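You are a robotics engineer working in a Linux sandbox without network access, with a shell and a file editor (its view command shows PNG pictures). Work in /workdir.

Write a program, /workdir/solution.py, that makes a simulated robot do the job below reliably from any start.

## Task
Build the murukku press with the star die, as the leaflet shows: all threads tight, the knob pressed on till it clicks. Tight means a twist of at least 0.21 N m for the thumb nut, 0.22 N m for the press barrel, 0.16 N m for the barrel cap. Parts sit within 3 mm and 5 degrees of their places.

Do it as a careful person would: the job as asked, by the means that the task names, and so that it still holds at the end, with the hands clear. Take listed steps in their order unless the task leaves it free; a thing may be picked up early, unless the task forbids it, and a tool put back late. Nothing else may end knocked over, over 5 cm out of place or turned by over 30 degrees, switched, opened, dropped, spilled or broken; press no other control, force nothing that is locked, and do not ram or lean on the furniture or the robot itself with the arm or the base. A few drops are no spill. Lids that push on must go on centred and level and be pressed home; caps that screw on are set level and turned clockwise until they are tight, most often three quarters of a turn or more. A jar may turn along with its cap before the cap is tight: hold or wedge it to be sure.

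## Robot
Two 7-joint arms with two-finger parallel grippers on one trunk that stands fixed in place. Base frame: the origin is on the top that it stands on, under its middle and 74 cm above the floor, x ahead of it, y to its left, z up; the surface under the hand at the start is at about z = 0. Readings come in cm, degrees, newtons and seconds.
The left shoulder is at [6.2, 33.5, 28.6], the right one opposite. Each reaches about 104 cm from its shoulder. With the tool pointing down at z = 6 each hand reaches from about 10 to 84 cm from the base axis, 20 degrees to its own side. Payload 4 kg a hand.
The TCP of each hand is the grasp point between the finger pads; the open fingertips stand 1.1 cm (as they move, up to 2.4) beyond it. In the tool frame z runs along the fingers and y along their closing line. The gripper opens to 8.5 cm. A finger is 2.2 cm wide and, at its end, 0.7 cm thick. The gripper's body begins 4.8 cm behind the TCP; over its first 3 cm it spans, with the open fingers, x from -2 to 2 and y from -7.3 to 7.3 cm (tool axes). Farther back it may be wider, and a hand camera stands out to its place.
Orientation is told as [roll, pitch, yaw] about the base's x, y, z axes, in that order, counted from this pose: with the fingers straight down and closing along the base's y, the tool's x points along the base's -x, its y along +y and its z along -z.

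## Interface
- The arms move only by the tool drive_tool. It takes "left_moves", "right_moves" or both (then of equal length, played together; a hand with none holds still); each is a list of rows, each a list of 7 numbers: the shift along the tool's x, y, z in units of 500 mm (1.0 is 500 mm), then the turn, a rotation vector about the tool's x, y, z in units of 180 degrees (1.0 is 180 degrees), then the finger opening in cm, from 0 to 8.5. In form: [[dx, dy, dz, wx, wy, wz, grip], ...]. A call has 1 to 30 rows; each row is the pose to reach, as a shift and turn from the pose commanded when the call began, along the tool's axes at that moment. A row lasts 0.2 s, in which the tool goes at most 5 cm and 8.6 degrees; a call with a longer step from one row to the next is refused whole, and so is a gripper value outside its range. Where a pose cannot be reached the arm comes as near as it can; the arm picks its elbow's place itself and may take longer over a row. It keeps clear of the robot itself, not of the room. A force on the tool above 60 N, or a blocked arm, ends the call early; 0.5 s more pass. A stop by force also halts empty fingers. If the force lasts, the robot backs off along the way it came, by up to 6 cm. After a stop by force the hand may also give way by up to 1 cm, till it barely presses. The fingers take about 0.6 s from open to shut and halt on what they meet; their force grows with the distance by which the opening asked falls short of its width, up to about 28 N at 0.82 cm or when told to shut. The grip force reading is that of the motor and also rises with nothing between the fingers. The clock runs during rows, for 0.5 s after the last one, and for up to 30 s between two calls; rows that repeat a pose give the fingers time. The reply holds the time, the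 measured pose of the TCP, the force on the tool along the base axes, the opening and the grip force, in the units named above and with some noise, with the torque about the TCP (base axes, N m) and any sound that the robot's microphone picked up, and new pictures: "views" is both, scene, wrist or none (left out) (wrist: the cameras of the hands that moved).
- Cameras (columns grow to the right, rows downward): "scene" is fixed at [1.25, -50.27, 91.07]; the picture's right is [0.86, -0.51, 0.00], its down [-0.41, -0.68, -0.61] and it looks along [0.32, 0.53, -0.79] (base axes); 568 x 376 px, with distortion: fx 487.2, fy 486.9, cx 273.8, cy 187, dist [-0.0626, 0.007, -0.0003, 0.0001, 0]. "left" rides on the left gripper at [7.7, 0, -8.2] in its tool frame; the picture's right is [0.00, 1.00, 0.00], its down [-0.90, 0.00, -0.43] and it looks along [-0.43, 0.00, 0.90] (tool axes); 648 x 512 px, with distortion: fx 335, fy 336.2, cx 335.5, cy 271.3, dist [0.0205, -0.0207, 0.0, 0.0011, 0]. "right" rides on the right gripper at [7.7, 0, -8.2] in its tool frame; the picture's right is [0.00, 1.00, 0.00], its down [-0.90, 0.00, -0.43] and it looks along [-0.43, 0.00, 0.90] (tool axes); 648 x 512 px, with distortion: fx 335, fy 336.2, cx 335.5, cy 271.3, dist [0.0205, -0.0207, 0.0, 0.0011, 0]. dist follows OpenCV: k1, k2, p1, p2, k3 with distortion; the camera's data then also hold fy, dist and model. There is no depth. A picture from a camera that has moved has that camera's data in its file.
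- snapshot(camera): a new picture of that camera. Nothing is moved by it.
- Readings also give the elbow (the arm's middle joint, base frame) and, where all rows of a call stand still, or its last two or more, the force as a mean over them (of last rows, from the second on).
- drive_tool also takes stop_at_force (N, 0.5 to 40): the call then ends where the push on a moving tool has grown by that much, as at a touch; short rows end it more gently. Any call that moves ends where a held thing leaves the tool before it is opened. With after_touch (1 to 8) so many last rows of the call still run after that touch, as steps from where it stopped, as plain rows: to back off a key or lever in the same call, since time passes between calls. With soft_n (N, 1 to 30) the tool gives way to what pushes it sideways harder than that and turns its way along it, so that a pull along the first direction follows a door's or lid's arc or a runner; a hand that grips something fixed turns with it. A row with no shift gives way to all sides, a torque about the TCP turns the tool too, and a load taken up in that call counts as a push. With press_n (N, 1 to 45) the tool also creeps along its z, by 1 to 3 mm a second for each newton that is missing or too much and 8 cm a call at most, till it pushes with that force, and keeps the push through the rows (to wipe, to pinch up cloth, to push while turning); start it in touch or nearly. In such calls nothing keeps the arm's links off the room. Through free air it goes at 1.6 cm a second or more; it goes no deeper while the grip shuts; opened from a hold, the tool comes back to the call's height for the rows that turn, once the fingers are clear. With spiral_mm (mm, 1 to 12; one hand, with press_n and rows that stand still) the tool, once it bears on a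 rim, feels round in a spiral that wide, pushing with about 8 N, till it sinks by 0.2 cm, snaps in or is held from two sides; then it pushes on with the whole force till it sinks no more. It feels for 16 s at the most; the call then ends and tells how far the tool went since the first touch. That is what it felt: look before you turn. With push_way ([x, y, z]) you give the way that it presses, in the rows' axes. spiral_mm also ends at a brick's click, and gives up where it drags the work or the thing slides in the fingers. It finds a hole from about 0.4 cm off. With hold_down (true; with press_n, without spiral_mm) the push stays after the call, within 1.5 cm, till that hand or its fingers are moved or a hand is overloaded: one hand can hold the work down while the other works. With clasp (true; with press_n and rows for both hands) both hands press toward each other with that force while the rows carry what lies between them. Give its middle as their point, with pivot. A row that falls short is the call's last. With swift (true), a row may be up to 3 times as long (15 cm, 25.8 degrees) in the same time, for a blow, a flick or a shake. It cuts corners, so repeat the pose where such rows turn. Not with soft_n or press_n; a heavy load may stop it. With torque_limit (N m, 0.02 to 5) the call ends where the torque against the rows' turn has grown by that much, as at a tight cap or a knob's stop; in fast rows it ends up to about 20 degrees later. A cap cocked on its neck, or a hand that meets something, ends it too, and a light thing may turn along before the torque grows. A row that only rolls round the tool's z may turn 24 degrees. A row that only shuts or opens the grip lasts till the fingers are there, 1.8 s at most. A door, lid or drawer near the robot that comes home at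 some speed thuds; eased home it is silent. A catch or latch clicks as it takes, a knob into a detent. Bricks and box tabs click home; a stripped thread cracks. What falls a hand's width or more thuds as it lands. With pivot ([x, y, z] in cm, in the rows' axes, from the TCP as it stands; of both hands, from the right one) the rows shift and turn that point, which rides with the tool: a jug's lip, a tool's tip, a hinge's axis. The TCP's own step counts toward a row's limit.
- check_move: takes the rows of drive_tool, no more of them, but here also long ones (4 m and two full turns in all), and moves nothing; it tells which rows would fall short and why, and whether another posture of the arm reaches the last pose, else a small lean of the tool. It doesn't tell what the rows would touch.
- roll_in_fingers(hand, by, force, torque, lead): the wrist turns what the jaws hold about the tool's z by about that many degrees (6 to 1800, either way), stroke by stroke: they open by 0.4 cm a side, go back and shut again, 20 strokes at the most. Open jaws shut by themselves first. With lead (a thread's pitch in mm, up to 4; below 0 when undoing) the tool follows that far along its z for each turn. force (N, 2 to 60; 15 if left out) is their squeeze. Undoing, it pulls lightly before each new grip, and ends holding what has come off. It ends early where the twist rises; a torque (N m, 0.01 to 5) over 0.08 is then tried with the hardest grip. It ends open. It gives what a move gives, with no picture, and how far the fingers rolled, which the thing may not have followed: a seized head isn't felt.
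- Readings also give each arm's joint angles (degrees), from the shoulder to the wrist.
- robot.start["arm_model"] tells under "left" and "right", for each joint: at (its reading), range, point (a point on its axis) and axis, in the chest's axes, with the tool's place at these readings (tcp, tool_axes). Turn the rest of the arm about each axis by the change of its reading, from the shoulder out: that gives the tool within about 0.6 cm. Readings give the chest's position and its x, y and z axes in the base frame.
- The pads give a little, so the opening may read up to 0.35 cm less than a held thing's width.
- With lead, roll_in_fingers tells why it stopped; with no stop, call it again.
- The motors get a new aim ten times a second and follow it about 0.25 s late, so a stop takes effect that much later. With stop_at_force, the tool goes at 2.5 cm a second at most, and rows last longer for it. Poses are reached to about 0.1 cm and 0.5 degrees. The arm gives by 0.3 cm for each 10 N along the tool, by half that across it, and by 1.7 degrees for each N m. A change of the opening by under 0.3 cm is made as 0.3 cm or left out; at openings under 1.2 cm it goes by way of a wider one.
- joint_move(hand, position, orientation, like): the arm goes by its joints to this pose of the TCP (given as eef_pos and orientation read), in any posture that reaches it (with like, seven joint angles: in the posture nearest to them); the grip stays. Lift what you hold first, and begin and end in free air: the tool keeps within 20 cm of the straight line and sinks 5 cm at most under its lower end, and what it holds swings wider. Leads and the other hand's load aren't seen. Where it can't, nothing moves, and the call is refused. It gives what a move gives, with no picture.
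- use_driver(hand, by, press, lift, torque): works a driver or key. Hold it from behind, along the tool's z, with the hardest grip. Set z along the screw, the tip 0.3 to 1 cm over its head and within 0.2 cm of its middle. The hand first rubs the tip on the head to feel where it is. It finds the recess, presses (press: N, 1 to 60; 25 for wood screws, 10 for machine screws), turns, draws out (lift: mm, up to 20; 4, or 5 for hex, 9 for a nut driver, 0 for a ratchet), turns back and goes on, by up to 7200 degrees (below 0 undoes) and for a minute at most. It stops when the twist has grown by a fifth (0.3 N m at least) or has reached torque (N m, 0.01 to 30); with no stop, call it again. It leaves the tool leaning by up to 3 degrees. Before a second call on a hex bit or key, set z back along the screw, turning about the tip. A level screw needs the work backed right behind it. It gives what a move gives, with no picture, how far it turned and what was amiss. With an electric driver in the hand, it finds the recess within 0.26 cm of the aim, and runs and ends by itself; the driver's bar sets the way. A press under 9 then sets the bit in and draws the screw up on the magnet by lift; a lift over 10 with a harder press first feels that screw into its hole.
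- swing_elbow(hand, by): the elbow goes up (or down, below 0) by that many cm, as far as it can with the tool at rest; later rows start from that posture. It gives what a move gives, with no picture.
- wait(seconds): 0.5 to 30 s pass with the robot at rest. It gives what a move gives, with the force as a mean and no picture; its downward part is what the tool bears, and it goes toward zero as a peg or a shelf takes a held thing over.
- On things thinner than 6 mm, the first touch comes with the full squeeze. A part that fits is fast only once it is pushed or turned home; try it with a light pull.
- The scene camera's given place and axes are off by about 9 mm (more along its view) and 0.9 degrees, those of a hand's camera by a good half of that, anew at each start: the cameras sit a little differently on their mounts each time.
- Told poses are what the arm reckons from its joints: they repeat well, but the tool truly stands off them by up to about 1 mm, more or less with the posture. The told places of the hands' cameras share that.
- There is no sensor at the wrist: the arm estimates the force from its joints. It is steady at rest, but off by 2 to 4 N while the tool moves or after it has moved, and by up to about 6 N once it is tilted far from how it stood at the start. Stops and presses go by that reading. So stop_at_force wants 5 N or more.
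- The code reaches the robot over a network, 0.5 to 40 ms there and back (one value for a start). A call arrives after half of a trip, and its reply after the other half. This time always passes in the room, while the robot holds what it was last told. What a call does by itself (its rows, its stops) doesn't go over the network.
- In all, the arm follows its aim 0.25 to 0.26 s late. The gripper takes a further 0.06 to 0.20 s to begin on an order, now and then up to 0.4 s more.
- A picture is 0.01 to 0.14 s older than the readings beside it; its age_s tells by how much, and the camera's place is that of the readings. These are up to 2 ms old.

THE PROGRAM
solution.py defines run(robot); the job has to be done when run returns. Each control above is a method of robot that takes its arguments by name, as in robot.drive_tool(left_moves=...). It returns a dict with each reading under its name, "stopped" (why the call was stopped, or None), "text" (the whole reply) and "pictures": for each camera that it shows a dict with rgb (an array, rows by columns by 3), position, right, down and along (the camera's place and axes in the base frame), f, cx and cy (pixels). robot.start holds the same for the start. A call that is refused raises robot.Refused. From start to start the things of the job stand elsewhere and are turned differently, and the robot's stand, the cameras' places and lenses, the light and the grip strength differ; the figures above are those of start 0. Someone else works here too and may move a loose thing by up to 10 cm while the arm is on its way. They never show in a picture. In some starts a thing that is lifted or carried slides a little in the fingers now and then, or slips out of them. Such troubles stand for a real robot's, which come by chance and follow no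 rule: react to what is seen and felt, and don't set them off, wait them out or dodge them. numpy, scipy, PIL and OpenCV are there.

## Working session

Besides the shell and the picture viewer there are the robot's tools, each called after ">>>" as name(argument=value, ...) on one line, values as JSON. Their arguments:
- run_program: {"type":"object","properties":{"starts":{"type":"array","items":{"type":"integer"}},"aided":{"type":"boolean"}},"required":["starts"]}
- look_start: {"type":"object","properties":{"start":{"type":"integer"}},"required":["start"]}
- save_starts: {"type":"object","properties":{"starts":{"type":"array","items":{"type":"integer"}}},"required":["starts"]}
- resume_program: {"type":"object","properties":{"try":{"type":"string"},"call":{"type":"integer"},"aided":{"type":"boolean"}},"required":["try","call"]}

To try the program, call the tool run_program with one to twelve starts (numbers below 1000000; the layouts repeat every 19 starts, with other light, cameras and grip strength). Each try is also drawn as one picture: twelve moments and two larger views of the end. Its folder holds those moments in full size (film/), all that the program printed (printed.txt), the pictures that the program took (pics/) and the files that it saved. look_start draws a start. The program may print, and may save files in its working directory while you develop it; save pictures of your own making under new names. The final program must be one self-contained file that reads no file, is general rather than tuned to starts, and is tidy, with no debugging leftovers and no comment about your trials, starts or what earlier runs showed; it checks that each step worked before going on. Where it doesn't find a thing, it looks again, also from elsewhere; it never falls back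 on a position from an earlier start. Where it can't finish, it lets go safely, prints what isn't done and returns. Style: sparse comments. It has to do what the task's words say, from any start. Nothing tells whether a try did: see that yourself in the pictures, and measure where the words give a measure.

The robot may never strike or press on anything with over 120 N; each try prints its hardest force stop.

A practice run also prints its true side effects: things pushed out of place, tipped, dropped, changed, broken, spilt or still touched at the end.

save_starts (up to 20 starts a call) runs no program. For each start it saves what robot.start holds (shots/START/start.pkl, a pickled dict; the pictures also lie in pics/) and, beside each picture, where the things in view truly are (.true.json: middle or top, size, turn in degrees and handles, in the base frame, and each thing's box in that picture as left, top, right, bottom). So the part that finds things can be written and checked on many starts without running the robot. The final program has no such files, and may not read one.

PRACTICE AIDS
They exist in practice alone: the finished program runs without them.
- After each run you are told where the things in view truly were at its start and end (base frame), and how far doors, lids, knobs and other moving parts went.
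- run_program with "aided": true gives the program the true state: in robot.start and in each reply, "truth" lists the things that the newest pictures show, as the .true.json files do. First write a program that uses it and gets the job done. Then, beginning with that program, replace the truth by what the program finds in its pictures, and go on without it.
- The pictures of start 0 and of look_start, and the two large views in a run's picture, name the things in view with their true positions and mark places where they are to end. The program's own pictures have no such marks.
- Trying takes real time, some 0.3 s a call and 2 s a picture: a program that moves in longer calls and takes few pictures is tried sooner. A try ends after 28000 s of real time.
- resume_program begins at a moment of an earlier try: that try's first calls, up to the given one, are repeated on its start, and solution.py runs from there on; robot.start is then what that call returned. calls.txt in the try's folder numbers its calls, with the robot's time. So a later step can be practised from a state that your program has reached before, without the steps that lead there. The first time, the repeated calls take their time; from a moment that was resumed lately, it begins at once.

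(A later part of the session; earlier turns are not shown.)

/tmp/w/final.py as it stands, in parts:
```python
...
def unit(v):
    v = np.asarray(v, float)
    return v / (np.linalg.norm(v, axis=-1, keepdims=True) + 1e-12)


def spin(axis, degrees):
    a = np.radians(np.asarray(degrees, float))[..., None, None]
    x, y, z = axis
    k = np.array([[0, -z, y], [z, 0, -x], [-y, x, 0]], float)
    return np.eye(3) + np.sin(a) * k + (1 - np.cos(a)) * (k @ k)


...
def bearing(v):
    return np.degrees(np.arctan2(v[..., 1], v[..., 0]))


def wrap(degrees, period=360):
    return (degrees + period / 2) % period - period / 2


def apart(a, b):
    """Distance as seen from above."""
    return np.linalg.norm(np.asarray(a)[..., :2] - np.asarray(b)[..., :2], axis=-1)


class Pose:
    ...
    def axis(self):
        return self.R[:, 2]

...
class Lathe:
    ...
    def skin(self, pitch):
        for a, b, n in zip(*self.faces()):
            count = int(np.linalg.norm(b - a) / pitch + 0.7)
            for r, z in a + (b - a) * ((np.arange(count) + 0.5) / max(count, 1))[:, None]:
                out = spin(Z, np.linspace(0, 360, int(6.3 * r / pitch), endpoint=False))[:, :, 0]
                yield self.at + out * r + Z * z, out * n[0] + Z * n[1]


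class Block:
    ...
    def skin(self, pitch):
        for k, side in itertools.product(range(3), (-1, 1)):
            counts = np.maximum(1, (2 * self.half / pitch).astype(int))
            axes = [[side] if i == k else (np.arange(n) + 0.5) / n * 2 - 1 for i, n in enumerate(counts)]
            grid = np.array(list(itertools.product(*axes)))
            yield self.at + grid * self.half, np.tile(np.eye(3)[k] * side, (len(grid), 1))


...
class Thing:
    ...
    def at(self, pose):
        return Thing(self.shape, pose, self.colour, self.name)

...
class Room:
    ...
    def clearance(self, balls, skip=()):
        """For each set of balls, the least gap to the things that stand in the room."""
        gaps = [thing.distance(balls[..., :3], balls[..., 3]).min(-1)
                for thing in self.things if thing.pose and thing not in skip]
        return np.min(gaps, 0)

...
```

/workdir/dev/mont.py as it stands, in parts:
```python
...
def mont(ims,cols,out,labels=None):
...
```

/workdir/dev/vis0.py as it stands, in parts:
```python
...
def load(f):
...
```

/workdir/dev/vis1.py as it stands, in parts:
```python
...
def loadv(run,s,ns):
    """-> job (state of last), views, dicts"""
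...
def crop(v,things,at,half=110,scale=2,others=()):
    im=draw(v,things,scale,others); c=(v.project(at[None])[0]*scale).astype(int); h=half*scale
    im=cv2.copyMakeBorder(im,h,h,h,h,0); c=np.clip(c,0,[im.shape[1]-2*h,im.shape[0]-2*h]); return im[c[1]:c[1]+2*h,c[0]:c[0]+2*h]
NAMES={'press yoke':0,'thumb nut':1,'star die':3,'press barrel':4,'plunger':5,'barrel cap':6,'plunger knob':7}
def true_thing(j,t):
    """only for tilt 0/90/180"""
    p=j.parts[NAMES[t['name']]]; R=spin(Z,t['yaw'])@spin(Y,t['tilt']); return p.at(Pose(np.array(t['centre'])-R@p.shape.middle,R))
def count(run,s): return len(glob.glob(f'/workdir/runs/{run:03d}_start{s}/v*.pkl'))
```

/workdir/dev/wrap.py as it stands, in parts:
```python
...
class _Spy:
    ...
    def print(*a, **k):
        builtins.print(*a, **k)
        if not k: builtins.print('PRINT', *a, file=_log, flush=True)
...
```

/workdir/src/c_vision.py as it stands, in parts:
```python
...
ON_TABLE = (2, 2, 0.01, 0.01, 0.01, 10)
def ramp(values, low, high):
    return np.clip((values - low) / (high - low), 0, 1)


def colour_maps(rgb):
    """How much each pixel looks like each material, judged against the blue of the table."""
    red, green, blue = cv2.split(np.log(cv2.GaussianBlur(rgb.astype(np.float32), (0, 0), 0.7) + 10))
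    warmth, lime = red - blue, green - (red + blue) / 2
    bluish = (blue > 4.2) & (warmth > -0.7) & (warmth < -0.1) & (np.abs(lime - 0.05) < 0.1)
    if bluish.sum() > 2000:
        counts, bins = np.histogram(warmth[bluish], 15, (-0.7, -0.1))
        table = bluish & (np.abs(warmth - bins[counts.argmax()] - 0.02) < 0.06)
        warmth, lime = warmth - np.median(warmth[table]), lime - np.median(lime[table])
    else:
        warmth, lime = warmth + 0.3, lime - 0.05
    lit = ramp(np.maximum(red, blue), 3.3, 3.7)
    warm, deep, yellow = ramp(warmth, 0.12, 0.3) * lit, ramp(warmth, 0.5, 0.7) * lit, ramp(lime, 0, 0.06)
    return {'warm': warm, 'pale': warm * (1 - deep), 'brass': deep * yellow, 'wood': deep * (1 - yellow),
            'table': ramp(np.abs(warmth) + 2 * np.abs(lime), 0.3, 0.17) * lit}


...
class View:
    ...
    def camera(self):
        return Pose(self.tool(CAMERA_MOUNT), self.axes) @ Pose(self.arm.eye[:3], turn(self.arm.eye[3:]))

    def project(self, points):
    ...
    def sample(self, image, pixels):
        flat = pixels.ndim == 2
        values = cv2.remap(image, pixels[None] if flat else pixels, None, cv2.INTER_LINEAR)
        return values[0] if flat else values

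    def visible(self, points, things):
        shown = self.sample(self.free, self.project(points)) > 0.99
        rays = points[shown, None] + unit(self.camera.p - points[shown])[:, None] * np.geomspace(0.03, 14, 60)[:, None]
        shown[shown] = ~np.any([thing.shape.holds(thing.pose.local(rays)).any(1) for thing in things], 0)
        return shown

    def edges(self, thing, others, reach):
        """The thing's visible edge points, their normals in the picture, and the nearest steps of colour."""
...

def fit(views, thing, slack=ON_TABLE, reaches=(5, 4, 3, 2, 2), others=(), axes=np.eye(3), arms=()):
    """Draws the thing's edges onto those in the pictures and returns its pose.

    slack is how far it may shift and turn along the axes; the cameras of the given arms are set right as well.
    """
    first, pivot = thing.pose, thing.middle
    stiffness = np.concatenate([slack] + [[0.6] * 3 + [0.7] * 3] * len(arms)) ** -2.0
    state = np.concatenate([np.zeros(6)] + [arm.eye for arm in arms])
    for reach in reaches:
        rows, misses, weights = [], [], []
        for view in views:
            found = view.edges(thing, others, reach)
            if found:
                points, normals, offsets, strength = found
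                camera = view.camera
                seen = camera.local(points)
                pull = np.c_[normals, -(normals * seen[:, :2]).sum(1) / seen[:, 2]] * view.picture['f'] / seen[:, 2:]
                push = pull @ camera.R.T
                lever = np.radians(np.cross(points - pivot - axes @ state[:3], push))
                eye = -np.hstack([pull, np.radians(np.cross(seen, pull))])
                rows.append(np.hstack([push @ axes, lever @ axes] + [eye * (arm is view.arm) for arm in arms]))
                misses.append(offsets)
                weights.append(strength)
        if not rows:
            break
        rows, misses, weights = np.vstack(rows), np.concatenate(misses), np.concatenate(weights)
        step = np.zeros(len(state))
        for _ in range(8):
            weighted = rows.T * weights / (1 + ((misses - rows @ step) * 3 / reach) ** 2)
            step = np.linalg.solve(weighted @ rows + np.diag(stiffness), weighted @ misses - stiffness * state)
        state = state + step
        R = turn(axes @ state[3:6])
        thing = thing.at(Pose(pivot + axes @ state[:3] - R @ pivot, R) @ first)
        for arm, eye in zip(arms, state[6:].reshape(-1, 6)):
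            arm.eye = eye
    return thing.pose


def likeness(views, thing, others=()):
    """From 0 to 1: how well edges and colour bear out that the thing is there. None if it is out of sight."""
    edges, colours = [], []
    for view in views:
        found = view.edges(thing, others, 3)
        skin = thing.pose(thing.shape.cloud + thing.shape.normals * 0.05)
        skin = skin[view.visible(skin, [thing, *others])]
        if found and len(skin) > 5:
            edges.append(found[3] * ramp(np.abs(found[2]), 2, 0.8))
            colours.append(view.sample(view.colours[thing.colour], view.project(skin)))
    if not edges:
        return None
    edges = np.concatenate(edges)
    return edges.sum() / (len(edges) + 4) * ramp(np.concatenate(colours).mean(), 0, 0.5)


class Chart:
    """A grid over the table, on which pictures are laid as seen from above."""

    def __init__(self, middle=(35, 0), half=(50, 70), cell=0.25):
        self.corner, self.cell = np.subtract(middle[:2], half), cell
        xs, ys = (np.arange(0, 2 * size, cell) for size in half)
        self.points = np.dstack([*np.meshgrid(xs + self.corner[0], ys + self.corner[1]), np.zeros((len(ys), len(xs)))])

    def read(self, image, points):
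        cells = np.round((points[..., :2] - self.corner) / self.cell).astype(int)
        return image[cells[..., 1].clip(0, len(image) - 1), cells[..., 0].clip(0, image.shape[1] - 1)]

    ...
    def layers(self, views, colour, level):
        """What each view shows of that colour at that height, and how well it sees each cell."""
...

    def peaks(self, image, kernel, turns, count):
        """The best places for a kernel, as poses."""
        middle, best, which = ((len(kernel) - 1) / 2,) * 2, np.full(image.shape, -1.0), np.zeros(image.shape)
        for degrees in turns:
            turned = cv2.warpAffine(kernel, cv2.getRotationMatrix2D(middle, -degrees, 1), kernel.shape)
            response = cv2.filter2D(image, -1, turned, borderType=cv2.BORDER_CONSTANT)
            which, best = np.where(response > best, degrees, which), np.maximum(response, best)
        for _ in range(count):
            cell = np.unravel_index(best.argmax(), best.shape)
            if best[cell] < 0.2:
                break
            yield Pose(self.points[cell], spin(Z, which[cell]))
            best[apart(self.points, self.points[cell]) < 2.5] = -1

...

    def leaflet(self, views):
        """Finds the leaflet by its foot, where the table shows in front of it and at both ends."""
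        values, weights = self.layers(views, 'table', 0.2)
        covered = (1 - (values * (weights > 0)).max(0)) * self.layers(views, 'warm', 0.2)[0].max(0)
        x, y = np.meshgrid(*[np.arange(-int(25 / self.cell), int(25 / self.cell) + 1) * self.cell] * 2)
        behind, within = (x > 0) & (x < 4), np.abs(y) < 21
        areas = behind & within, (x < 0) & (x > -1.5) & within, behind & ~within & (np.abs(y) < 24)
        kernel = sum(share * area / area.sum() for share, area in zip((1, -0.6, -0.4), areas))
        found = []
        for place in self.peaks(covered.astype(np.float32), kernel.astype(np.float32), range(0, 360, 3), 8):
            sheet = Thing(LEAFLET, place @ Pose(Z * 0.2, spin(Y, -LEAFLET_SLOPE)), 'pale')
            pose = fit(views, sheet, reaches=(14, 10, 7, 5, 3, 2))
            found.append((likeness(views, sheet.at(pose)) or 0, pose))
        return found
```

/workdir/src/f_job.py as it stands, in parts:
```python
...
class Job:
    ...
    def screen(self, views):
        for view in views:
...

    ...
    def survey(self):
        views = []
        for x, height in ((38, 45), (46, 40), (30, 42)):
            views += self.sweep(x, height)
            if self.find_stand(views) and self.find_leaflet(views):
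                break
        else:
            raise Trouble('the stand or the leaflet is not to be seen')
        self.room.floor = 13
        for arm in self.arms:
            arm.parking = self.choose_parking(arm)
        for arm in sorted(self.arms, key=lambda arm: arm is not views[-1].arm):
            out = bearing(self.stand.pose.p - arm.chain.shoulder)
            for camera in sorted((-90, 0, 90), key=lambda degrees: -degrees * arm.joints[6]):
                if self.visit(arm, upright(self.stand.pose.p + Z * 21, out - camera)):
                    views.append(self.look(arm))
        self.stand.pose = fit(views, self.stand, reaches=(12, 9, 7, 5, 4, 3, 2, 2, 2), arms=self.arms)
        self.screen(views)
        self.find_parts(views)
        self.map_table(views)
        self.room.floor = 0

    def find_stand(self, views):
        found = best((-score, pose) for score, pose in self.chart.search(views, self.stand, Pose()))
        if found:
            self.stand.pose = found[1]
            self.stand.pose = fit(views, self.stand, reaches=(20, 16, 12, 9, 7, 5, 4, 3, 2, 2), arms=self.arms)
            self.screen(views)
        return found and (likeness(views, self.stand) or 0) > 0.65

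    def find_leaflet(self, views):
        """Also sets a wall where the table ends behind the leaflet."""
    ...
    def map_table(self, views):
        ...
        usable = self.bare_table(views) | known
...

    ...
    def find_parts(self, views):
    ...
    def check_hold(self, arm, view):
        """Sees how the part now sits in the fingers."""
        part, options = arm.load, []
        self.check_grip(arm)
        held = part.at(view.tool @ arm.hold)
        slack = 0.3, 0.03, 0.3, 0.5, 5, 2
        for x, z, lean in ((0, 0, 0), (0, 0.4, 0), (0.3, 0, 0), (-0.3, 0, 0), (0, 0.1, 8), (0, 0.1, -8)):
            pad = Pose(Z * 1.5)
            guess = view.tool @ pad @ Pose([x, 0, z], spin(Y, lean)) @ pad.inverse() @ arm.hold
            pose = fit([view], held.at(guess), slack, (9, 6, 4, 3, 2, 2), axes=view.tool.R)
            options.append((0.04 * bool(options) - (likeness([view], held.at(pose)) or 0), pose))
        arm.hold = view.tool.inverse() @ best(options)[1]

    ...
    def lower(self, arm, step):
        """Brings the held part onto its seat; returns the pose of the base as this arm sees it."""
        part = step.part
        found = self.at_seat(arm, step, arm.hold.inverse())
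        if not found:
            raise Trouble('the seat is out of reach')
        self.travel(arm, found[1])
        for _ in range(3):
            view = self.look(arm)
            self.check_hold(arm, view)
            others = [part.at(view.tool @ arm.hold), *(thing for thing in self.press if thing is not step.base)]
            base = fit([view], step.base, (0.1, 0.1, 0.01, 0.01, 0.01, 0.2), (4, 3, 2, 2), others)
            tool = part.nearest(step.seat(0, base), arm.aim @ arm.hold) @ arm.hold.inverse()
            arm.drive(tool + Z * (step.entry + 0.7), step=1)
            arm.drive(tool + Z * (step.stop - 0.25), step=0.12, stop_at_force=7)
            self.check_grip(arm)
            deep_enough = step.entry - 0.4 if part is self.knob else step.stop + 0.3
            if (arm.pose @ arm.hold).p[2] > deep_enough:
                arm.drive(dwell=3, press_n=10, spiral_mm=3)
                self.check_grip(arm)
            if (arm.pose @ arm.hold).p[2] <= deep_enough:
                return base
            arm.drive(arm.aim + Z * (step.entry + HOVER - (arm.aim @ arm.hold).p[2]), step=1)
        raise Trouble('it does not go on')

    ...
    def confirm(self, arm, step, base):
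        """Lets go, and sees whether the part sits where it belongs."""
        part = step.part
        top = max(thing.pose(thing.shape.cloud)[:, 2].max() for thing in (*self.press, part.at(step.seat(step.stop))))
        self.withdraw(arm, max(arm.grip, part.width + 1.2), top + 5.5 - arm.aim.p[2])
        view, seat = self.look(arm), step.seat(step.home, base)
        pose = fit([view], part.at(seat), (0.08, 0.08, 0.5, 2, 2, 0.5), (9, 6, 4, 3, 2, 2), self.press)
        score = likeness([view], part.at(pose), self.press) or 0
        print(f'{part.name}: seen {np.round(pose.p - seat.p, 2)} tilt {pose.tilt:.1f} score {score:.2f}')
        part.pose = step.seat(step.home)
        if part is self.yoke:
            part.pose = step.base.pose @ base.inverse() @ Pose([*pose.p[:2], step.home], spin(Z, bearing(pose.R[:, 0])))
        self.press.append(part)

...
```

View /workdir/my/a.jpg

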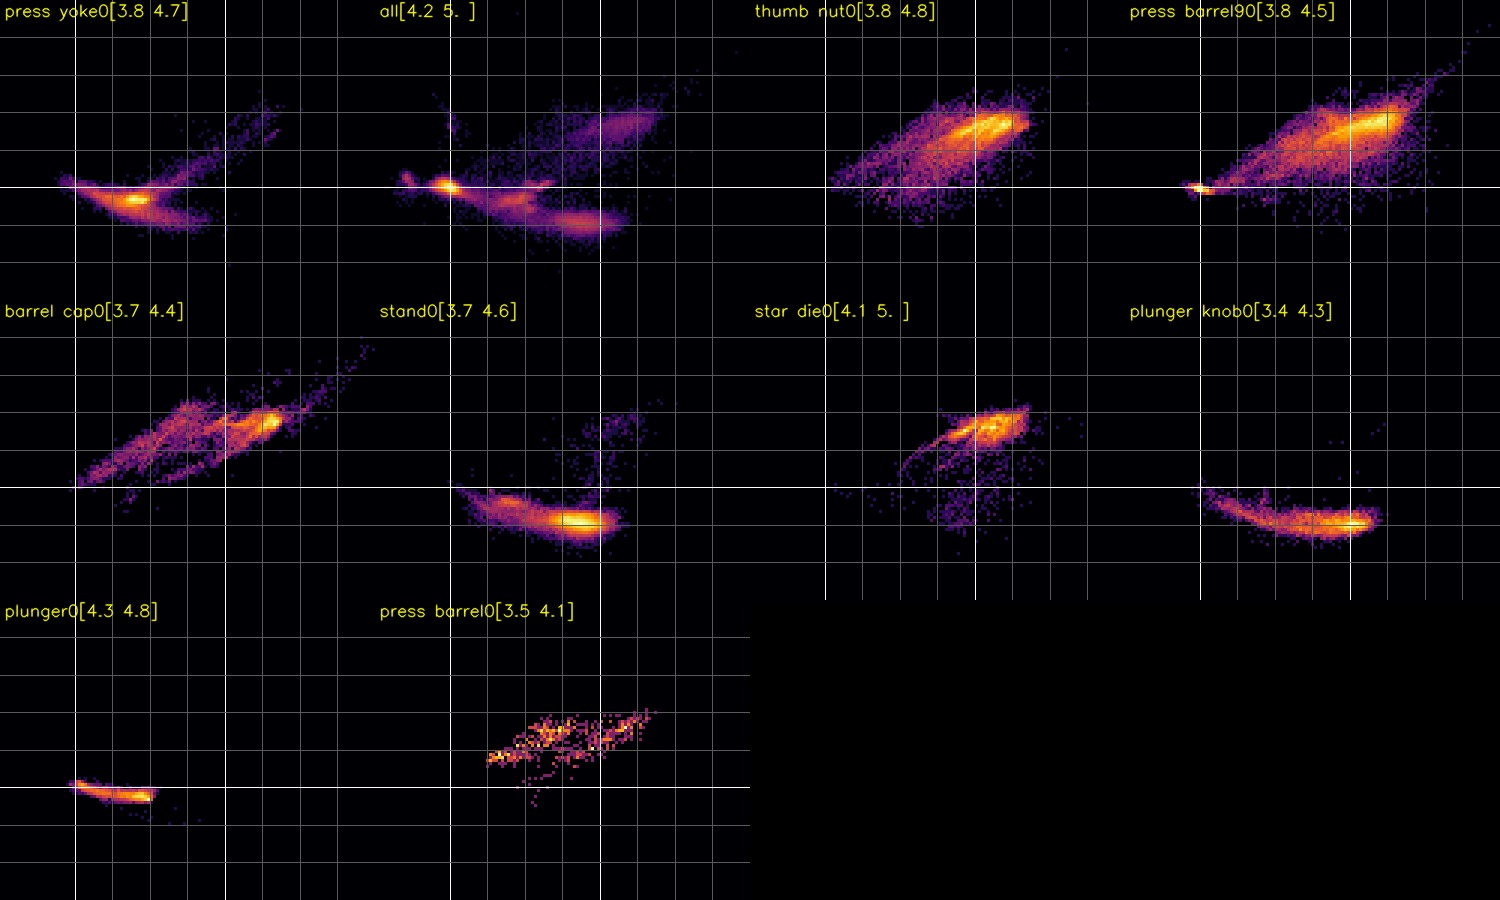

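```bash
cd /workdir; python3 - <<'E'
p='/workdir/src/c_vision.py'; s=open(p).read()
s=s.replace("""    warm, deep, yellow = ramp(warmth, 0.12, 0.3) * lit, ramp(warmth, 0.5, 0.7) * lit, ramp(lime, 0, 0.06)
    return {'warm': warm, 'pale': warm * (1 - deep), 'brass': deep * yellow, 'wood': deep * (1 - yellow),
""","""    warm, deep, yellow = ramp(warmth, 0.12, 0.3) * lit, ramp(warmth, 0.5, 0.7), ramp(lime, 0.02, 0.07)
    return {'warm': warm, 'brass': warm * yellow, 'pale': warm * (1 - yellow) * (1 - deep),
            'wood': warm * (1 - yellow) * np.maximum(deep, ramp(lime, -0.06, -0.1)),
""")
s=s.replace('''def fit(views, thing, slack=ON_TABLE, reaches=(5, 4, 3, 2, 2), others=(), axes=np.eye(3), arms=()):
    """Draws the thing's edges onto those in the pictures and returns its pose.

    slack is how far it may shift and turn along the axes; the cameras of the given arms are set right as well.
    """''','''def fit(views, thing, span=0.7, slack=ON_TABLE, others=(), axes=np.eye(3), arms=()):
    """Draws the thing's edges onto those that the pictures show within span of them, and returns its pose.

    slack is how far it may shift and turn along the axes; the cameras of the given arms are set right as well.
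    """''')
s=s.replace("""    for reach in reaches:
        rows, misses, weights = [], [], []
        for view in views:
            found = view.edges(thing, others, reach)
""","""    for width in span * 0.7 ** np.arange(2 + np.log(span / 0.2) / 0.35):
        rows, misses, weights, reaches = [], [], [], []
        for view in views:
            reach = max(2, round(view.picture['f'] * width / np.linalg.norm(pivot - view.camera.p)))
            found = view.edges(thing, others, reach)
""")
s=s.replace("""                weights.append(strength)
""","""                weights.append(strength)
                reaches.append(np.full(len(offsets), reach))
""")
s=s.replace("""        rows, misses, weights = np.vstack(rows), np.concatenate(misses), np.concatenate(weights)
""","""        rows, misses, weights, reaches = map(np.concatenate, (rows, misses, weights, reaches))
""")
s=s.replace("((misses - rows @ step) * 3 / reach)","((misses - rows @ step) * 3 / reaches)")
a=s.index("    def peaks("); b=s.index("    def leaflet(")
s=s[:a]+'''    def peaks(self, images, kernels, turns, count):
        """The places where the kernels, turned alike, suit their images best, as poses."""
        middle, top, which = ((len(kernels[0]) - 1) / 2,) * 2, -1.0, 0
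        for degrees in turns:
            matrix = cv2.getRotationMatrix2D(middle, -degrees, 1)
            response = sum(cv2.filter2D(np.float32(image), -1, cv2.warpAffine(np.float32(kernel), matrix, kernel.shape),
                                        borderType=cv2.BORDER_CONSTANT) for image, kernel in zip(images, kernels))
            which, top = np.where(response > top, degrees, which), np.maximum(response, top)
        for _ in range(count):
            cell = np.unravel_index(top.argmax(), top.shape)
            if top[cell] < 0.15:
                break
            yield Pose(self.points[cell], spin(Z, which[cell]))
            top[apart(self.points, self.points[cell]) < 2.5] = -1

    def search(self, views, thing, rest, count=3, others=()):
        """Places where the thing may be in that rest pose, as (likeness, pose). It is matched slice by slice."""
        points, normals = thing.shape.skin(self.cell * 0.6)
        cloud, normals = rest(points), normals @ rest.R.T
        low, high = cloud[:, 2].min(), cloud[:, 2].max()
        levels = np.linspace(low, high, 2 * int((high - low) / 1.7) + 3)[1::2]
        half = int((apart(cloud, 0 * X).max() + 1.5) / self.cell)
        disc = cv2.getStructuringElement(cv2.MORPH_ELLIPSE, (3, 3))
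        images, insides, arounds = [], [], []
        for level in levels:
            values, weights = self.layers(views, thing.colour, level)
            images.append((values * weights).sum(0) / (weights.sum(0) + 1e-3))
            near = cloud[np.abs(cloud[:, 2] - level) <= (high - low) / len(levels) / 2 + 0.01]
            columns, rows = np.round(near[:, :2] / self.cell).astype(int).T + half
            inside = np.zeros((2 * half + 1,) * 2, np.float32)
            inside[rows, columns] = 1
            insides.append(inside)
            arounds.append(cv2.dilate(inside, disc, iterations=round(1 / self.cell)) - inside)
        kernels = np.array(insides) / np.sum(insides) - 0.85 * np.array(arounds) / np.sum(arounds)
        if thing.shape.round and abs(rest.axis[2]) > 0.99:
            turns = [0]
        else:
            turns = np.arange(0, 360, 4 if half * self.cell > 6.5 else 10)
        found = []
        for place in self.peaks(images, kernels, turns, count):
            pose = fit(views, thing.at(place @ rest), others=others)
            found.append((likeness(views, thing.at(pose), others) or 0, pose))
        return found

'''+s[b:]
s=s.replace("self.peaks(covered.astype(np.float32), kernel.astype(np.float32), range(0, 360, 3), 8)","self.peaks([covered], [kernel], range(0, 360, 3), 8)")
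s=s.replace("fit(views, sheet, reaches=(14, 10, 7, 5, 3, 2))","fit(views, sheet, 2)")
open(p,'w').write(s)
p='/workdir/src/f_job.py'; s=open(p).read()
s=s.replace("fit(views, self.stand, reaches=(12, 9, 7, 5, 4, 3, 2, 2, 2), arms=self.arms)","fit(views, self.stand, 1.5, arms=self.arms)")
s=s.replace("fit(views, self.stand, reaches=(20, 16, 12, 9, 7, 5, 4, 3, 2, 2), arms=self.arms)","fit(views, self.stand, 3.3, arms=self.arms)")
s=s.replace("slack, (9, 6, 4, 3, 2, 2), axes=view.tool.R)","0.35, slack, axes=view.tool.R)")
s=s.replace("(0.1, 0.1, 0.01, 0.01, 0.01, 0.2), (4, 3, 2, 2), others)","0.25, (0.1, 0.1, 0.01, 0.01, 0.01, 0.2), others)")
s=s.replace("(0.08, 0.08, 0.5, 2, 2, 0.5), (9, 6, 4, 3, 2, 2), self.press)","0.4, (0.08, 0.08, 0.5, 2, 2, 0.5), self.press)")
open(p,'w').write(s)
E
cat > dev/ev_spot.py <<'E'
exec(open('/workdir/dev/vis1.py').read())
from multiprocessing import Pool
cv2.setNumThreads(1)
def one(a):
    run,s=a; out=[]; seen=set()
    for n in range(13,count(run,s)+1):
        d=pickle.load(open(f'/workdir/runs/{run:03d}_start{s}/v{n:03d}.pkl','rb'))
        if d['who'] not in('fetch','peer'): continue
        key=(tuple(np.round(np.array(d['rd'][d['side']+'_eef_pos'])/2)),round(d['rd'][d['side']+'_orientation'][2]/15))
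        if key in seen: continue
        seen.add(key)
        j,vs,ds=loadv(run,s,n); part=j.parts[d['step']]; v=vs[0]
        T=[true_thing(j,t) for t in d['truth'] if t['name'] in NAMES and j.parts[NAMES[t['name']]].shape is part.shape and t['centre'][2]<7]
        if not T: continue
        th=min(T,key=lambda t:np.linalg.norm(t.middle-v.tool.p)); rest=min(part.rests,key=lambda r:abs(r.tilt-th.pose.tilt%180))
        t0=time.time(); res=Chart(th.middle+[3,2,0],(13,13),.2).search(vs,part,rest,3,j.press)
        good=[sc for sc,p in res if apart(part.at(p).middle,th.middle)<.35]; bad=[sc for sc,p in res if min(apart(part.at(p).middle,t.middle) for t in T)>=.35]
        lk=likeness(vs,th.at(fit(vs,th,.3,others=j.press)),j.press) or 0
        out.append((s,n,d['who'],part.name,round(th.pose.tilt),round(max(good,default=0),2),round(max(bad,default=0),2),round(lk,2),round(time.time()-t0,1)))
    return out
with Pool(2) as P: R=sum(P.map(one,eval(sys.argv[1])),[])
from collections import defaultdict
D=defaultdict(list)
for r in R: D[r[2:5]].append(r[5:])
for k,x in sorted(D.items()): x=np.array(x); print(k,len(x),'good',np.percentile(x[:,0],[0,20,50]),'bad',np.percentile(x[:,1],[50,80,100]),'truth',x[:,2].min(),'t',x[:,3].mean().round(1))
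print([(r[0],r[1],r[3][-4:],*map(float,r[5:8])) for r in R if r[5]<.6 or r[6]>.52])
E
time python3 dev/ev_spot.py "[(10,s) for s in (0,1,3,7,9,12,15,18)]"
```

```text
('fetch', 'barrel', 0) 1 good [0.68 0.68 0.68] bad [0.17 0.17 0.17] truth 0.75 t 0.2
('fetch', 'barrel', 90) 17 good [0.67 0.69 0.76] bad [0.38 0.41 0.44] truth 0.09 t 0.4
('fetch', 'barrel', 180) 2 good [0. 0. 0.] bad [0.24 0.27 0.29] truth 0.7 t 0.4
('fetch', 'star die', 0) 8 good [0.6  0.65 0.68] bad [0.   0.   0.25] truth 0.61 t 0.1
('fetch', 'thumb nut', 0) 18 good [0.8  0.83 0.87] bad [0.28 0.32 0.45] truth 0.81 t 0.1
('fetch', 'yoke', 0) 14 good [0.73 0.76 0.77] bad [0.11 0.19 0.21] truth 0.73 t 0.6
('peer', 'barrel', 90) 52 good [0.   0.81 0.84] bad [0.48 0.56 0.66] truth 0.14 t 0.4
('peer', 'barrel', 180) 13 good [0. 0. 0.] bad [0.3  0.36 0.51] truth 0.0 t 0.3
('peer', 'thumb nut', 0) 2 good [0.83 0.84 0.86] bad [0.36 0.38 0.4 ] truth 0.83 t 0.1
('peer', 'yoke', 0) 8 good [0.78 0.79 0.82] bad [0.12 0.27 0.34] truth 0.78 t 0.6
[(0, 27, 'rrel', 0.88, 0.59, 0.88), (0, 36, 'rrel', 0.85, 0.56, 0.85), (0, 51, 'rrel', 0.9, 0.56, 0.88), (0, 72, 'rrel', 0.0, 0.2, 0.73), (0, 73, 'rrel', 0.0, 0.18, 0.4), (0, 74, 'rrel', 0.0, 0.0, 0.37), (0, 81, 'rrel', 0.0, 0.31, 0.72), (0, 82, 'rrel', 0.0, 0.3, 0.72), (0, 89, 'rrel', 0.0, 0.31, 0.73), (0, 90, 'rrel', 0.0, 0.0, 0.36), (1, 53, 'rrel', 0.81, 0.59, 0.82), (1, 79, 'rrel', 0.85, 0.53, 0.85), (9, 36, 'rrel', 0.86, 0.55, 0.87), (9, 37, 'rrel', 0.87, 0.62, 0.86), (9, 57, 'rrel', 0.76, 0.58, 0.77), (9, 63, 'rrel', 0.83, 0.55, 0.84), (9, 70, 'rrel', 0.92, 0.6, 0.92), (9, 85, 'rrel', 0.81, 0.56, 0.81), (9, 87, 'rrel', 0.83, 0.53, 0.84), (9, 93, 'rrel', 0.85, 0.66, 0.86), (12, 27, 'rrel', 0.0, 0.29, 0.7), (12, 28, 'rrel', 0.0, 0.2, 0.56), (12, 29, 'rrel', 0.0, 0.19, 0.57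), (12, 36, 'rrel', 0.0, 0.33, 0.79), (12, 37, 'rrel', 0.0, 0.0, 0.0), (12, 45, 'rrel', 0.0, 0.38, 0.63), (12, 52, 'rrel', 0.0, 0.38, 0.77), (12, 53, 'rrel', 0.0, 0.51, 0.65), (18, 28, 'rrel', 0.86, 0.63, 0.86), (18, 36, 'rrel', 0.0, 0.57, 0.82), (18, 37, 'rrel', 0.47, 0.42, 0.84), (18, 60, 'rrel', 0.0, 0.09, 0.63)]
real	0m28.561s
user	0m55.702s
sys	0m0.362s
```

```bash
cd /workdir; sed -i 's/abs(r.tilt-th.pose.tilt%180)/abs(r.tilt-(round(th.pose.tilt)%180 if part.two_way else th.pose.tilt))/' dev/ev_spot.py; python3 dev/ev_spot.py "[(10,s) for s in (0,3,12,18)]" | grep -v -E "die|nut|yoke"; cat > /tmp/w/t8.py <<'E'
exec(open('/workdir/dev/vis1.py').read())
ims=[]
for s,n in ((18,36),(18,37),(18,60),(0,73),(12,28),(12,53)):
    j,vs,ds=loadv(10,s,n); v=vs[0]; th=[true_thing(j,t) for t in ds[0]['truth'] if t['name']=='press barrel'][0]; th=th.at(fit(vs,th,.3))
    ims.append(crop(v,[th],th.middle,50,4))
    v.picture['rgb']=np.dstack([v.colours['brass']*255]*3); ims.append(crop(v,[],th.middle,50,4))
mont(ims,4,'/workdir/my/a.jpg')
E
python3 /tmp/w/t8.py
```

```text
('fetch', 'barrel', 0) 1 good [0.68 0.68 0.68] bad [0.17 0.17 0.17] truth 0.75 t 0.2
('fetch', 'barrel', 90) 7 good [0.68 0.74 0.77] bad [0.41 0.42 0.42] truth 0.67 t 0.4
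('fetch', 'barrel', 180) 2 good [0.67 0.68 0.69] bad [0.1  0.17 0.21] truth 0.7 t 0.2
('peer', 'barrel', 90) 27 good [0.   0.82 0.84] bad [0.47 0.51 0.63] truth 0.63 t 0.4
('peer', 'barrel', 180) 13 good [0.   0.38 0.63] bad [0.   0.35 0.46] truth 0.0 t 0.1
[(0, 27, 'rrel', 0.88, 0.59, 0.88), (0, 36, 'rrel', 0.85, 0.56, 0.85), (0, 51, 'rrel', 0.9, 0.56, 0.88), (0, 73, 'rrel', 0.39, 0.0, 0.4), (0, 74, 'rrel', 0.37, 0.0, 0.37), (0, 90, 'rrel', 0.0, 0.46, 0.36), (12, 28, 'rrel', 0.55, 0.0, 0.56), (12, 37, 'rrel', 0.0, 0.0, 0.0), (18, 28, 'rrel', 0.86, 0.63, 0.86), (18, 36, 'rrel', 0.0, 0.57, 0.82), (18, 37, 'rrel', 0.47, 0.42, 0.84), (18, 60, 'rrel', 0.0, 0.09, 0.63)]
```

View /workdir/my/a.jpg

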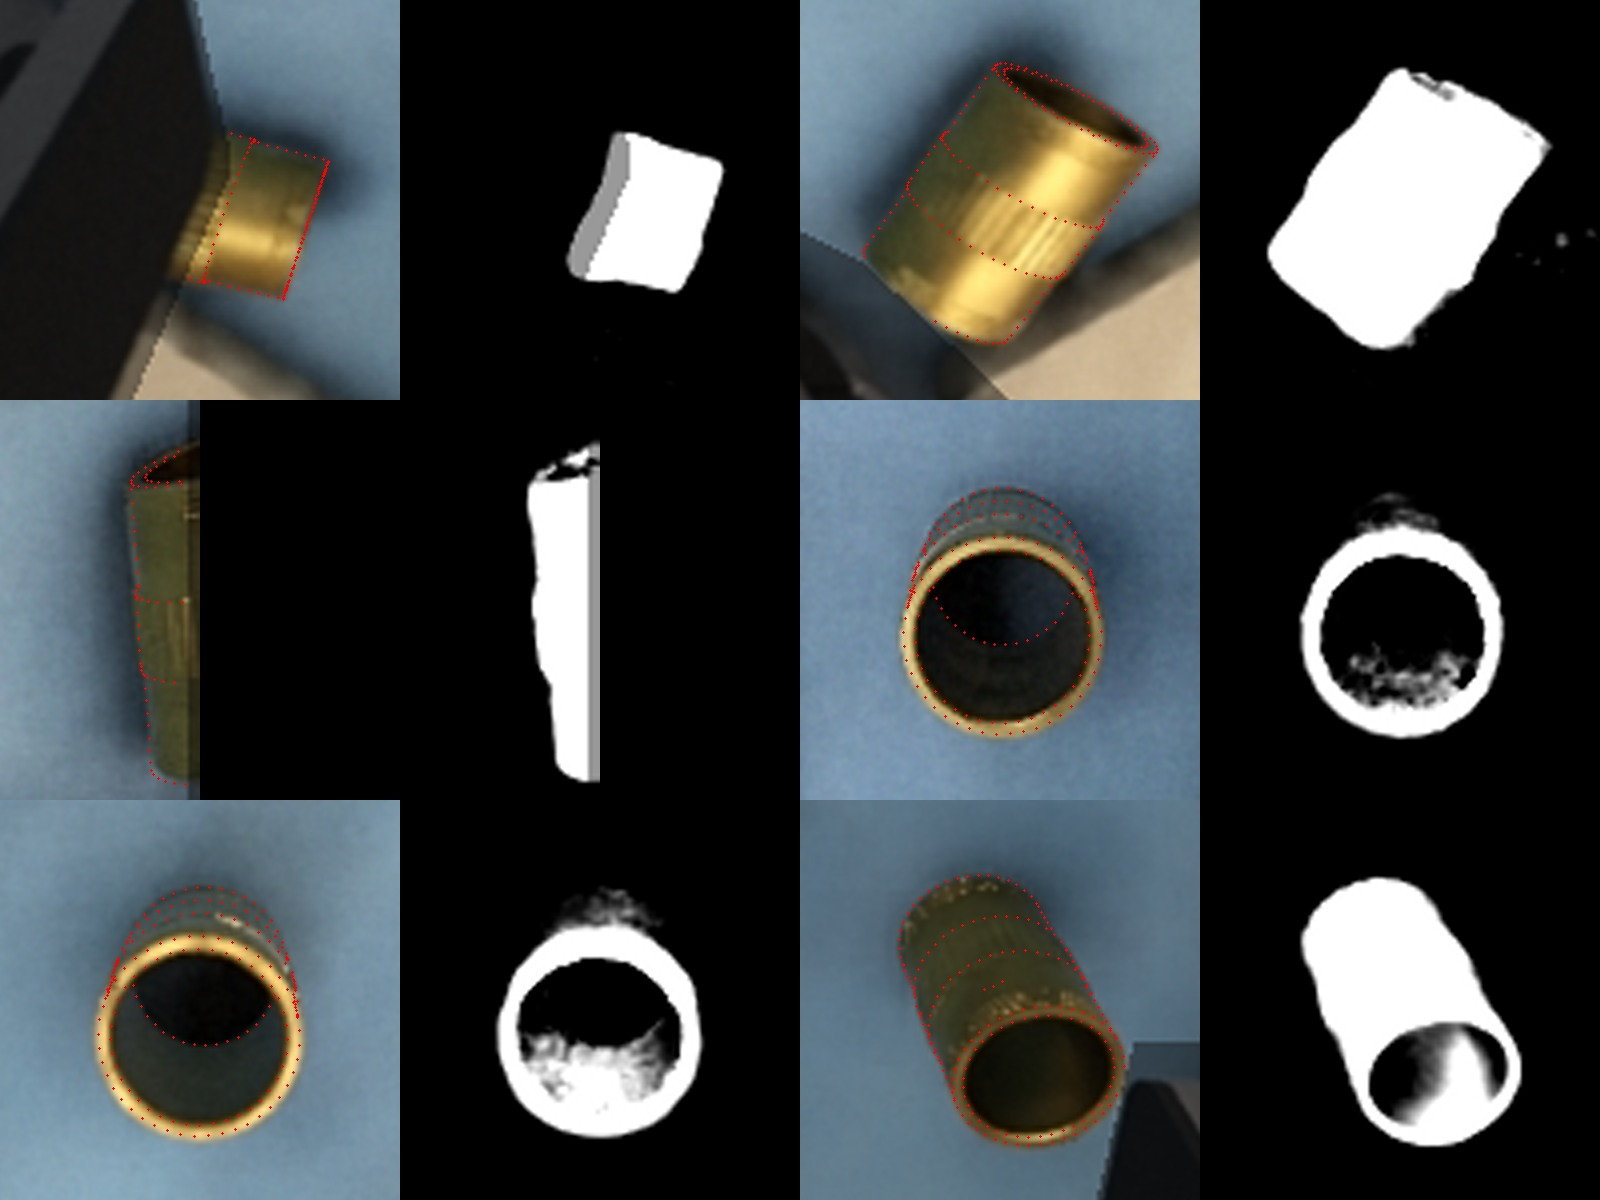

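```bash
cd /workdir; python3 - <<'E'
p='/workdir/src/c_vision.py'; s=open(p).read()
s=s.replace("""            'table': ramp(np.abs(warmth) + 2 * np.abs(lime), 0.3, 0.17) * lit}""","""            'table': ramp(np.abs(warmth) + 2 * np.abs(lime), 0.3, 0.17) * lit}""")
a=s.index("def likeness("); b=s.index("class Chart")
s=s[:a]+'''def likeness(views, thing, others=()):
    """From 0 to 1: how well edges and colour bear out that the thing is there."""
    edges, coloured, area = [], 0, 1
    skin, normals = thing.pose(thing.shape.cloud + thing.shape.normals * 0.05), thing.shape.normals @ thing.pose.R.T
    for view in views:
        found = view.edges(thing, others, 3)
        if found:
            edges += list(found[3] * ramp(np.abs(found[2]), 2, 0.8))
            facing = (unit(view.camera.p - skin) * normals).sum(1) ** 2 * view.visible(skin, [thing, *others])
            coloured += facing @ view.sample(view.colours[thing.colour], view.project(skin))
            area += facing.sum()
    return sum(edges) / (len(edges) + 4) * ramp(coloured / area, 0, 0.5)


'''+s[b:]
s=s.replace("others) or 0, pose","others), pose").replace("sheet.at(pose)) or 0","sheet.at(pose))")
open(p,'w').write(s)
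p='/workdir/src/f_job.py'; s=open(p).read()
s=s.replace("(likeness(views, self.stand) or 0)","likeness(views, self.stand)").replace("(likeness([view], held.at(pose)) or 0)","likeness([view], held.at(pose))").replace("self.press) or 0","self.press)")
open(p,'w').write(s)
E
cat > /tmp/w/t9.py <<'E'
exec(open('/workdir/dev/vis1.py').read())
_fit=fit; log=[]
def fit(views,thing,*a,**k): log.append(thing); return _fit(views,thing,*a,**k)
for s,n in ((18,37),(18,28),(18,29),(18,36),(9,93),(0,25),(0,73),(0,90),(12,28),(1,27)):
    j,vs,ds=loadv(10,s,n); v=vs[0]; th=[true_thing(j,t) for t in ds[0]['truth'] if t['name']=='press barrel'][0]; part=j.parts[4]
    rest=part.rests[0 if abs(th.pose.tilt-90)<9 else 1]; log.clear()
    res=Chart(th.middle+[3,2,0],(13,13),.2).search(vs,part,rest,2,j.press)
    print(s,n,[(( t.middle-th.middle)[:2],round(wrap(bearing(t.pose.axis)-bearing(th.pose.axis),180)),[float(round(likeness(vs,t.at(_fit(vs,t,sp))),2)) for sp in(.7,1,1.4)]) for t in log])
E
python3 /tmp/w/t9.py
```

```text
18 37 [(array([0.2, 0. ]), -16, [0.47, 0.83, 0.83]), (array([-2.4,  1.8]), 64, [0.42, 0.42, 0.43])]
18 28 [(array([-0. ,  0.2]), -16, [0.86, 0.85, 0.85]), (array([ 2.2, -1. ]), 84, [0.45, 0.43, 0.44])]
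18 29 [(array([0.6, 0.2]), 4, [0.82, 0.82, 0.82]), (array([-2. ,  0.8]), 84, [0.5, 0.49, 0.5])]
18 36 [(array([-0.6, -2.2]), -86, [0.57, 0.58, 0.57]), (array([ 2. , -0.8]), 84, [0.41, 0.4, 0.37])]
9 93 [(array([0.2, 0. ]), 1, [0.85, 0.86, 0.86]), (array([-2.4, -0.4]), 1, [0.47, 0.47, 0.48])]
0 25 [(array([0., 1.]), -2, [0.8, 0.8, 0.8]), (array([0. , 3.6]), -2, [0.41, 0.8, 0.8])]
0 73 [(array([ 0. , -0.4]), 60, [0.66, 0.65, 0.66])]
0 90 [(array([ 0.2, -0.2]), 60, [0.21, 0.21, 0.21])]
12 28 [(array([-0.2,  0.4]), 80, [0.6, 0.62, 0.61])]
1 27 [(array([-0.2,  0.2]), 0, [0.67, 0.67, 0.67]), (array([-2.2,  1.8]), 0, [0.38, 0.39, 0.38])]
```

```bash
cd /workdir; python3 - <<'E'
p='/workdir/src/c_vision.py'; s=open(p).read()
s=s.replace("pose = fit(views, thing.at(place @ rest), others=others)","pose = fit(views, thing.at(place @ rest), min(1.1, 0.3 * thing.shape.reach), others=others)")
open(p,'w').write(s)
E
cat > dev/ev_survey.py <<'E'
exec(open('/workdir/dev/vis1.py').read())
from multiprocessing import Pool
cv2.setNumThreads(1)
def surveyed(run,s):
    ns=[n for n in range(1,min(25,count(run,s))+1) if (lambda d:d['step']<0)(pickle.load(open(f'/workdir/runs/{run:03d}_start{s}/v{n:03d}.pkl','rb')))]
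    j,vs,ds=loadv(run,s,ns); far=[v for v,d in zip(vs,ds) if d['who']=='sweep']
    for a in j.arms: a.eye=np.zeros(6)
    j.stand.pose=j.leaflet.pose=None; j.screen(vs)
    ok=j.find_stand(far),j.find_leaflet(far); j.take_stock(vs)
    return j,vs,ds,ok
def one(a):
    t0=time.time(); j,vs,ds,ok=surveyed(*a); T=[t for d in ds for t in d['truth']]
    print(a,len(vs),ok,j.stand.pose.p[:2],[(p.name[-4:],p.pose and (float(min(apart(t['centre'],p.middle) for t in T).round(2)),float(likeness(vs,p,j.press).round(2)))) for p in j.parts+[j.rest]],round(time.time()-t0,1),flush=True)
    im=np.dstack([(j.elbow_room*20).clip(0,255),(j.room.things[-1].gaps==0)*255,j.room.clearance(np.concatenate([j.chart.points+Z,j.chart.points[...,:1]*0],2).reshape(-1,1,4),[j.room.things[-1]]).reshape(j.elbow_room.shape).__lt__(.1)*255]).astype(np.uint8)
    return im[::-1].copy()
if __name__=='__main__':
    with Pool(2) as P: ims=P.map(one,eval(sys.argv[1]))
    mont(ims,8,'/workdir/my/a.jpg')
E
python3 - <<'E'
p='/workdir/src/f_job.py'; s=open(p).read()
s=s.replace("""        self.stand.pose = fit(views, self.stand, 1.5, arms=self.arms)
        self.screen(views)
        self.find_parts(views)
        self.map_table(views)
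        self.room.floor = 0
""","""        self.take_stock(views)
        self.room.floor = 0

    def take_stock(self, views):
        self.stand.pose = fit(views, self.stand, 1.5, arms=self.arms)
        self.screen(views)
        self.find_parts(views)
        self.map_table(views)
""")
open(p,'w').write(s)
E
python3 dev/ev_survey.py "[(10,s) for s in (0,1,3,7,9,12,15,18)]"; grep -h '^survey' runs/010_start*/log.txt | cut -c1-200
```

```text
(10, 1) 12 (np.True_, True) [28.9  20.03] [('yoke', (0.14, 0.75)), (' nut', (0.09, 0.96)), (' nut', (0.09, 0.89)), (' die', (0.09, 0.78)), ('rrel', (0.08, 0.81)), ('nger', (0.04, 0.87)), ('cap', (0.13, 0.86)), ('knob', (0.05, 0.78)), ('', (0.09, 0.66))] 21.8
(10, 0) 12 (np.True_, True) [ 38.99 -10.  ] [('yoke', (0.1, 0.79)), (' nut', (0.07, 0.93)), (' nut', (0.04, 0.91)), (' die', (0.04, 0.78)), ('rrel', (0.04, 0.75)), ('nger', (0.09, 0.81)), ('cap', (0.03, 0.79)), ('knob', (0.04, 0.79)), ('', (0.05, 0.67))] 21.9
(10, 7) 12 (np.True_, True) [38.93 -9.96] [('yoke', (0.12, 0.81)), (' nut', (0.14, 0.93)), (' nut', (0.02, 0.88)), (' die', (0.17, 0.77)), ('rrel', (0.05, 0.8)), ('nger', (0.12, 0.86)), ('cap', (0.13, 0.8)), ('knob', (0.08, 0.76)), ('', (0.1, 0.72))] 20.8
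(10, 3) 12 (np.True_, True) [38.97 -9.96] [('yoke', (0.13, 0.79)), (' nut', (0.06, 0.94)), (' nut', (0.09, 0.94)), (' die', (0.08, 0.77)), ('rrel', (0.1, 0.82)), ('nger', (0.05, 0.84)), ('cap', (0.09, 0.79)), ('knob', (0.09, 0.78)), ('', (0.09, 0.68))] 22.0
(10, 9) 12 (np.True_, True) [29.01 19.97] [('yoke', (0.12, 0.8)), (' nut', (0.05, 0.93)), (' nut', (0.09, 0.86)), (' die', (0.13, 0.77)), ('rrel', (0.09, 0.79)), ('nger', (0.03, 0.8)), ('cap', (0.06, 0.78)), ('knob', (0.07, 0.74)), ('', (0.17, 0.63))] 20.8
(10, 12) 12 (np.True_, True) [38.96 -9.93] [('yoke', (0.03, 0.78)), (' nut', (0.14, 0.93)), (' nut', (0.04, 0.9)), (' die', (0.16, 0.75)), ('rrel', (0.14, 0.79)), ('nger', (0.08, 0.85)), ('cap', (0.14, 0.83)), ('knob', (0.09, 0.7)), ('', (0.12, 0.67))] 22.0
(10, 15) 12 (np.True_, True) [35.01 -3.99] [('yoke', (0.05, 0.82)), (' nut', (0.02, 0.92)), (' nut', (0.08, 0.89)), (' die', (0.05, 0.81)), ('rrel', (0.03, 0.83)), ('nger', (0.03, 0.87)), ('cap', (0.09, 0.78)), ('knob', (0.03, 0.74)), ('', (0.08, 0.66))] 20.9
(10, 18) 12 (np.True_, True) [35.06 -4.06] [('yoke', (0.1, 0.69)), (' nut', (0.21, 0.86)), (' nut', (0.15, 0.78)), (' die', (0.11, 0.72)), ('rrel', (0.25, 0.77)), ('nger', (0.13, 0.79)), ('cap', (0.14, 0.81)), ('knob', (0.2, 0.72)), ('', (0.1, 0.65))] 19.7
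survey ('[38.99 -9.99 -0.01] [ 0.    0.   89.99]', [array([ 0.17, -0.05, -0.47, -0.45,  0.02,  0.2 ]), array([ 0.26,  0.08, -0.94, -0.42, -0.22, -0.17])], [('yoke', array([30.4 , 21.74,  1.05])), ('th
survey ('[28.9  20.03 -0.  ] [-0.    0.01 90.05]', [array([-0.09,  0.03,  0.99, -0.25, -0.23, -0.18]), array([-0.06, -0.05, -0.09,  0.01,  0.14,  0.61])], [('yoke', array([18.58, 40.56,  1.05])), ('th
survey ('[38.96 -9.93 -0.01] [-0.   -0.   90.05]', [array([-0.35, -0.03, -0.02, -0.19,  0.16, -1.02]), array([ 0.45, -0.09, -0.43, -0.04, -0.54, -0.55])], [('yoke', array([26.07, 13.6 ,  1.04])), ('th
survey ('[35.01 -3.99 -0.02] [ 0.    0.   -0.08]', [array([-0.16,  0.08,  0.66, -0.32, -0.  ,  0.28]), array([-0.15, -0.28, -0.41, -0.17, -0.25, -0.06])], [('yoke', array([40.65, 12.61,  1.03])), ('th
survey ('[35.07 -4.06 -0.  ] [ 0.   -0.    0.17]', [array([ 0.05, -0.07,  0.16,  0.1 ,  0.27,  0.39]), array([ 0.19,  0.27, -0.94, -0.2 ,  0.12, -0.48])], [('yoke', array([63.23, -3.08,  1.04])), ('th
survey ('[38.97 -9.96 -0.  ] [ 0.    0.   90.01]', [array([ 0.95,  0.61,  0.69, -0.15, -0.13, -0.17]), array([-0.05,  0.1 , -0.07,  0.16, -0.12, -0.17])], [('yoke', array([23.71, 12.99,  1.04])), ('th
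survey ('[38.93 -9.96  0.  ] [-0.   -0.   90.04]', [array([-0.09, -0.4 ,  0.08, -0.08,  0.41, -0.19]), array([ 0.23,  0.55,  0.4 , -0.56,  0.24, -0.21])], [('yoke', array([30.09, 21.17,  1.06])), ('th
survey ('[29.01 19.97 -0.  ] [-0.01  0.01 89.87]', [array([ 0.04, -0.12,  0.43, -0.27, -0.28, -0.21]), array([-0.11, -0.1 ,  0.6 , -0.26, -0.35, -0.53])], [('yoke', array([17.33, 38.86,  1.05])), ('th
```

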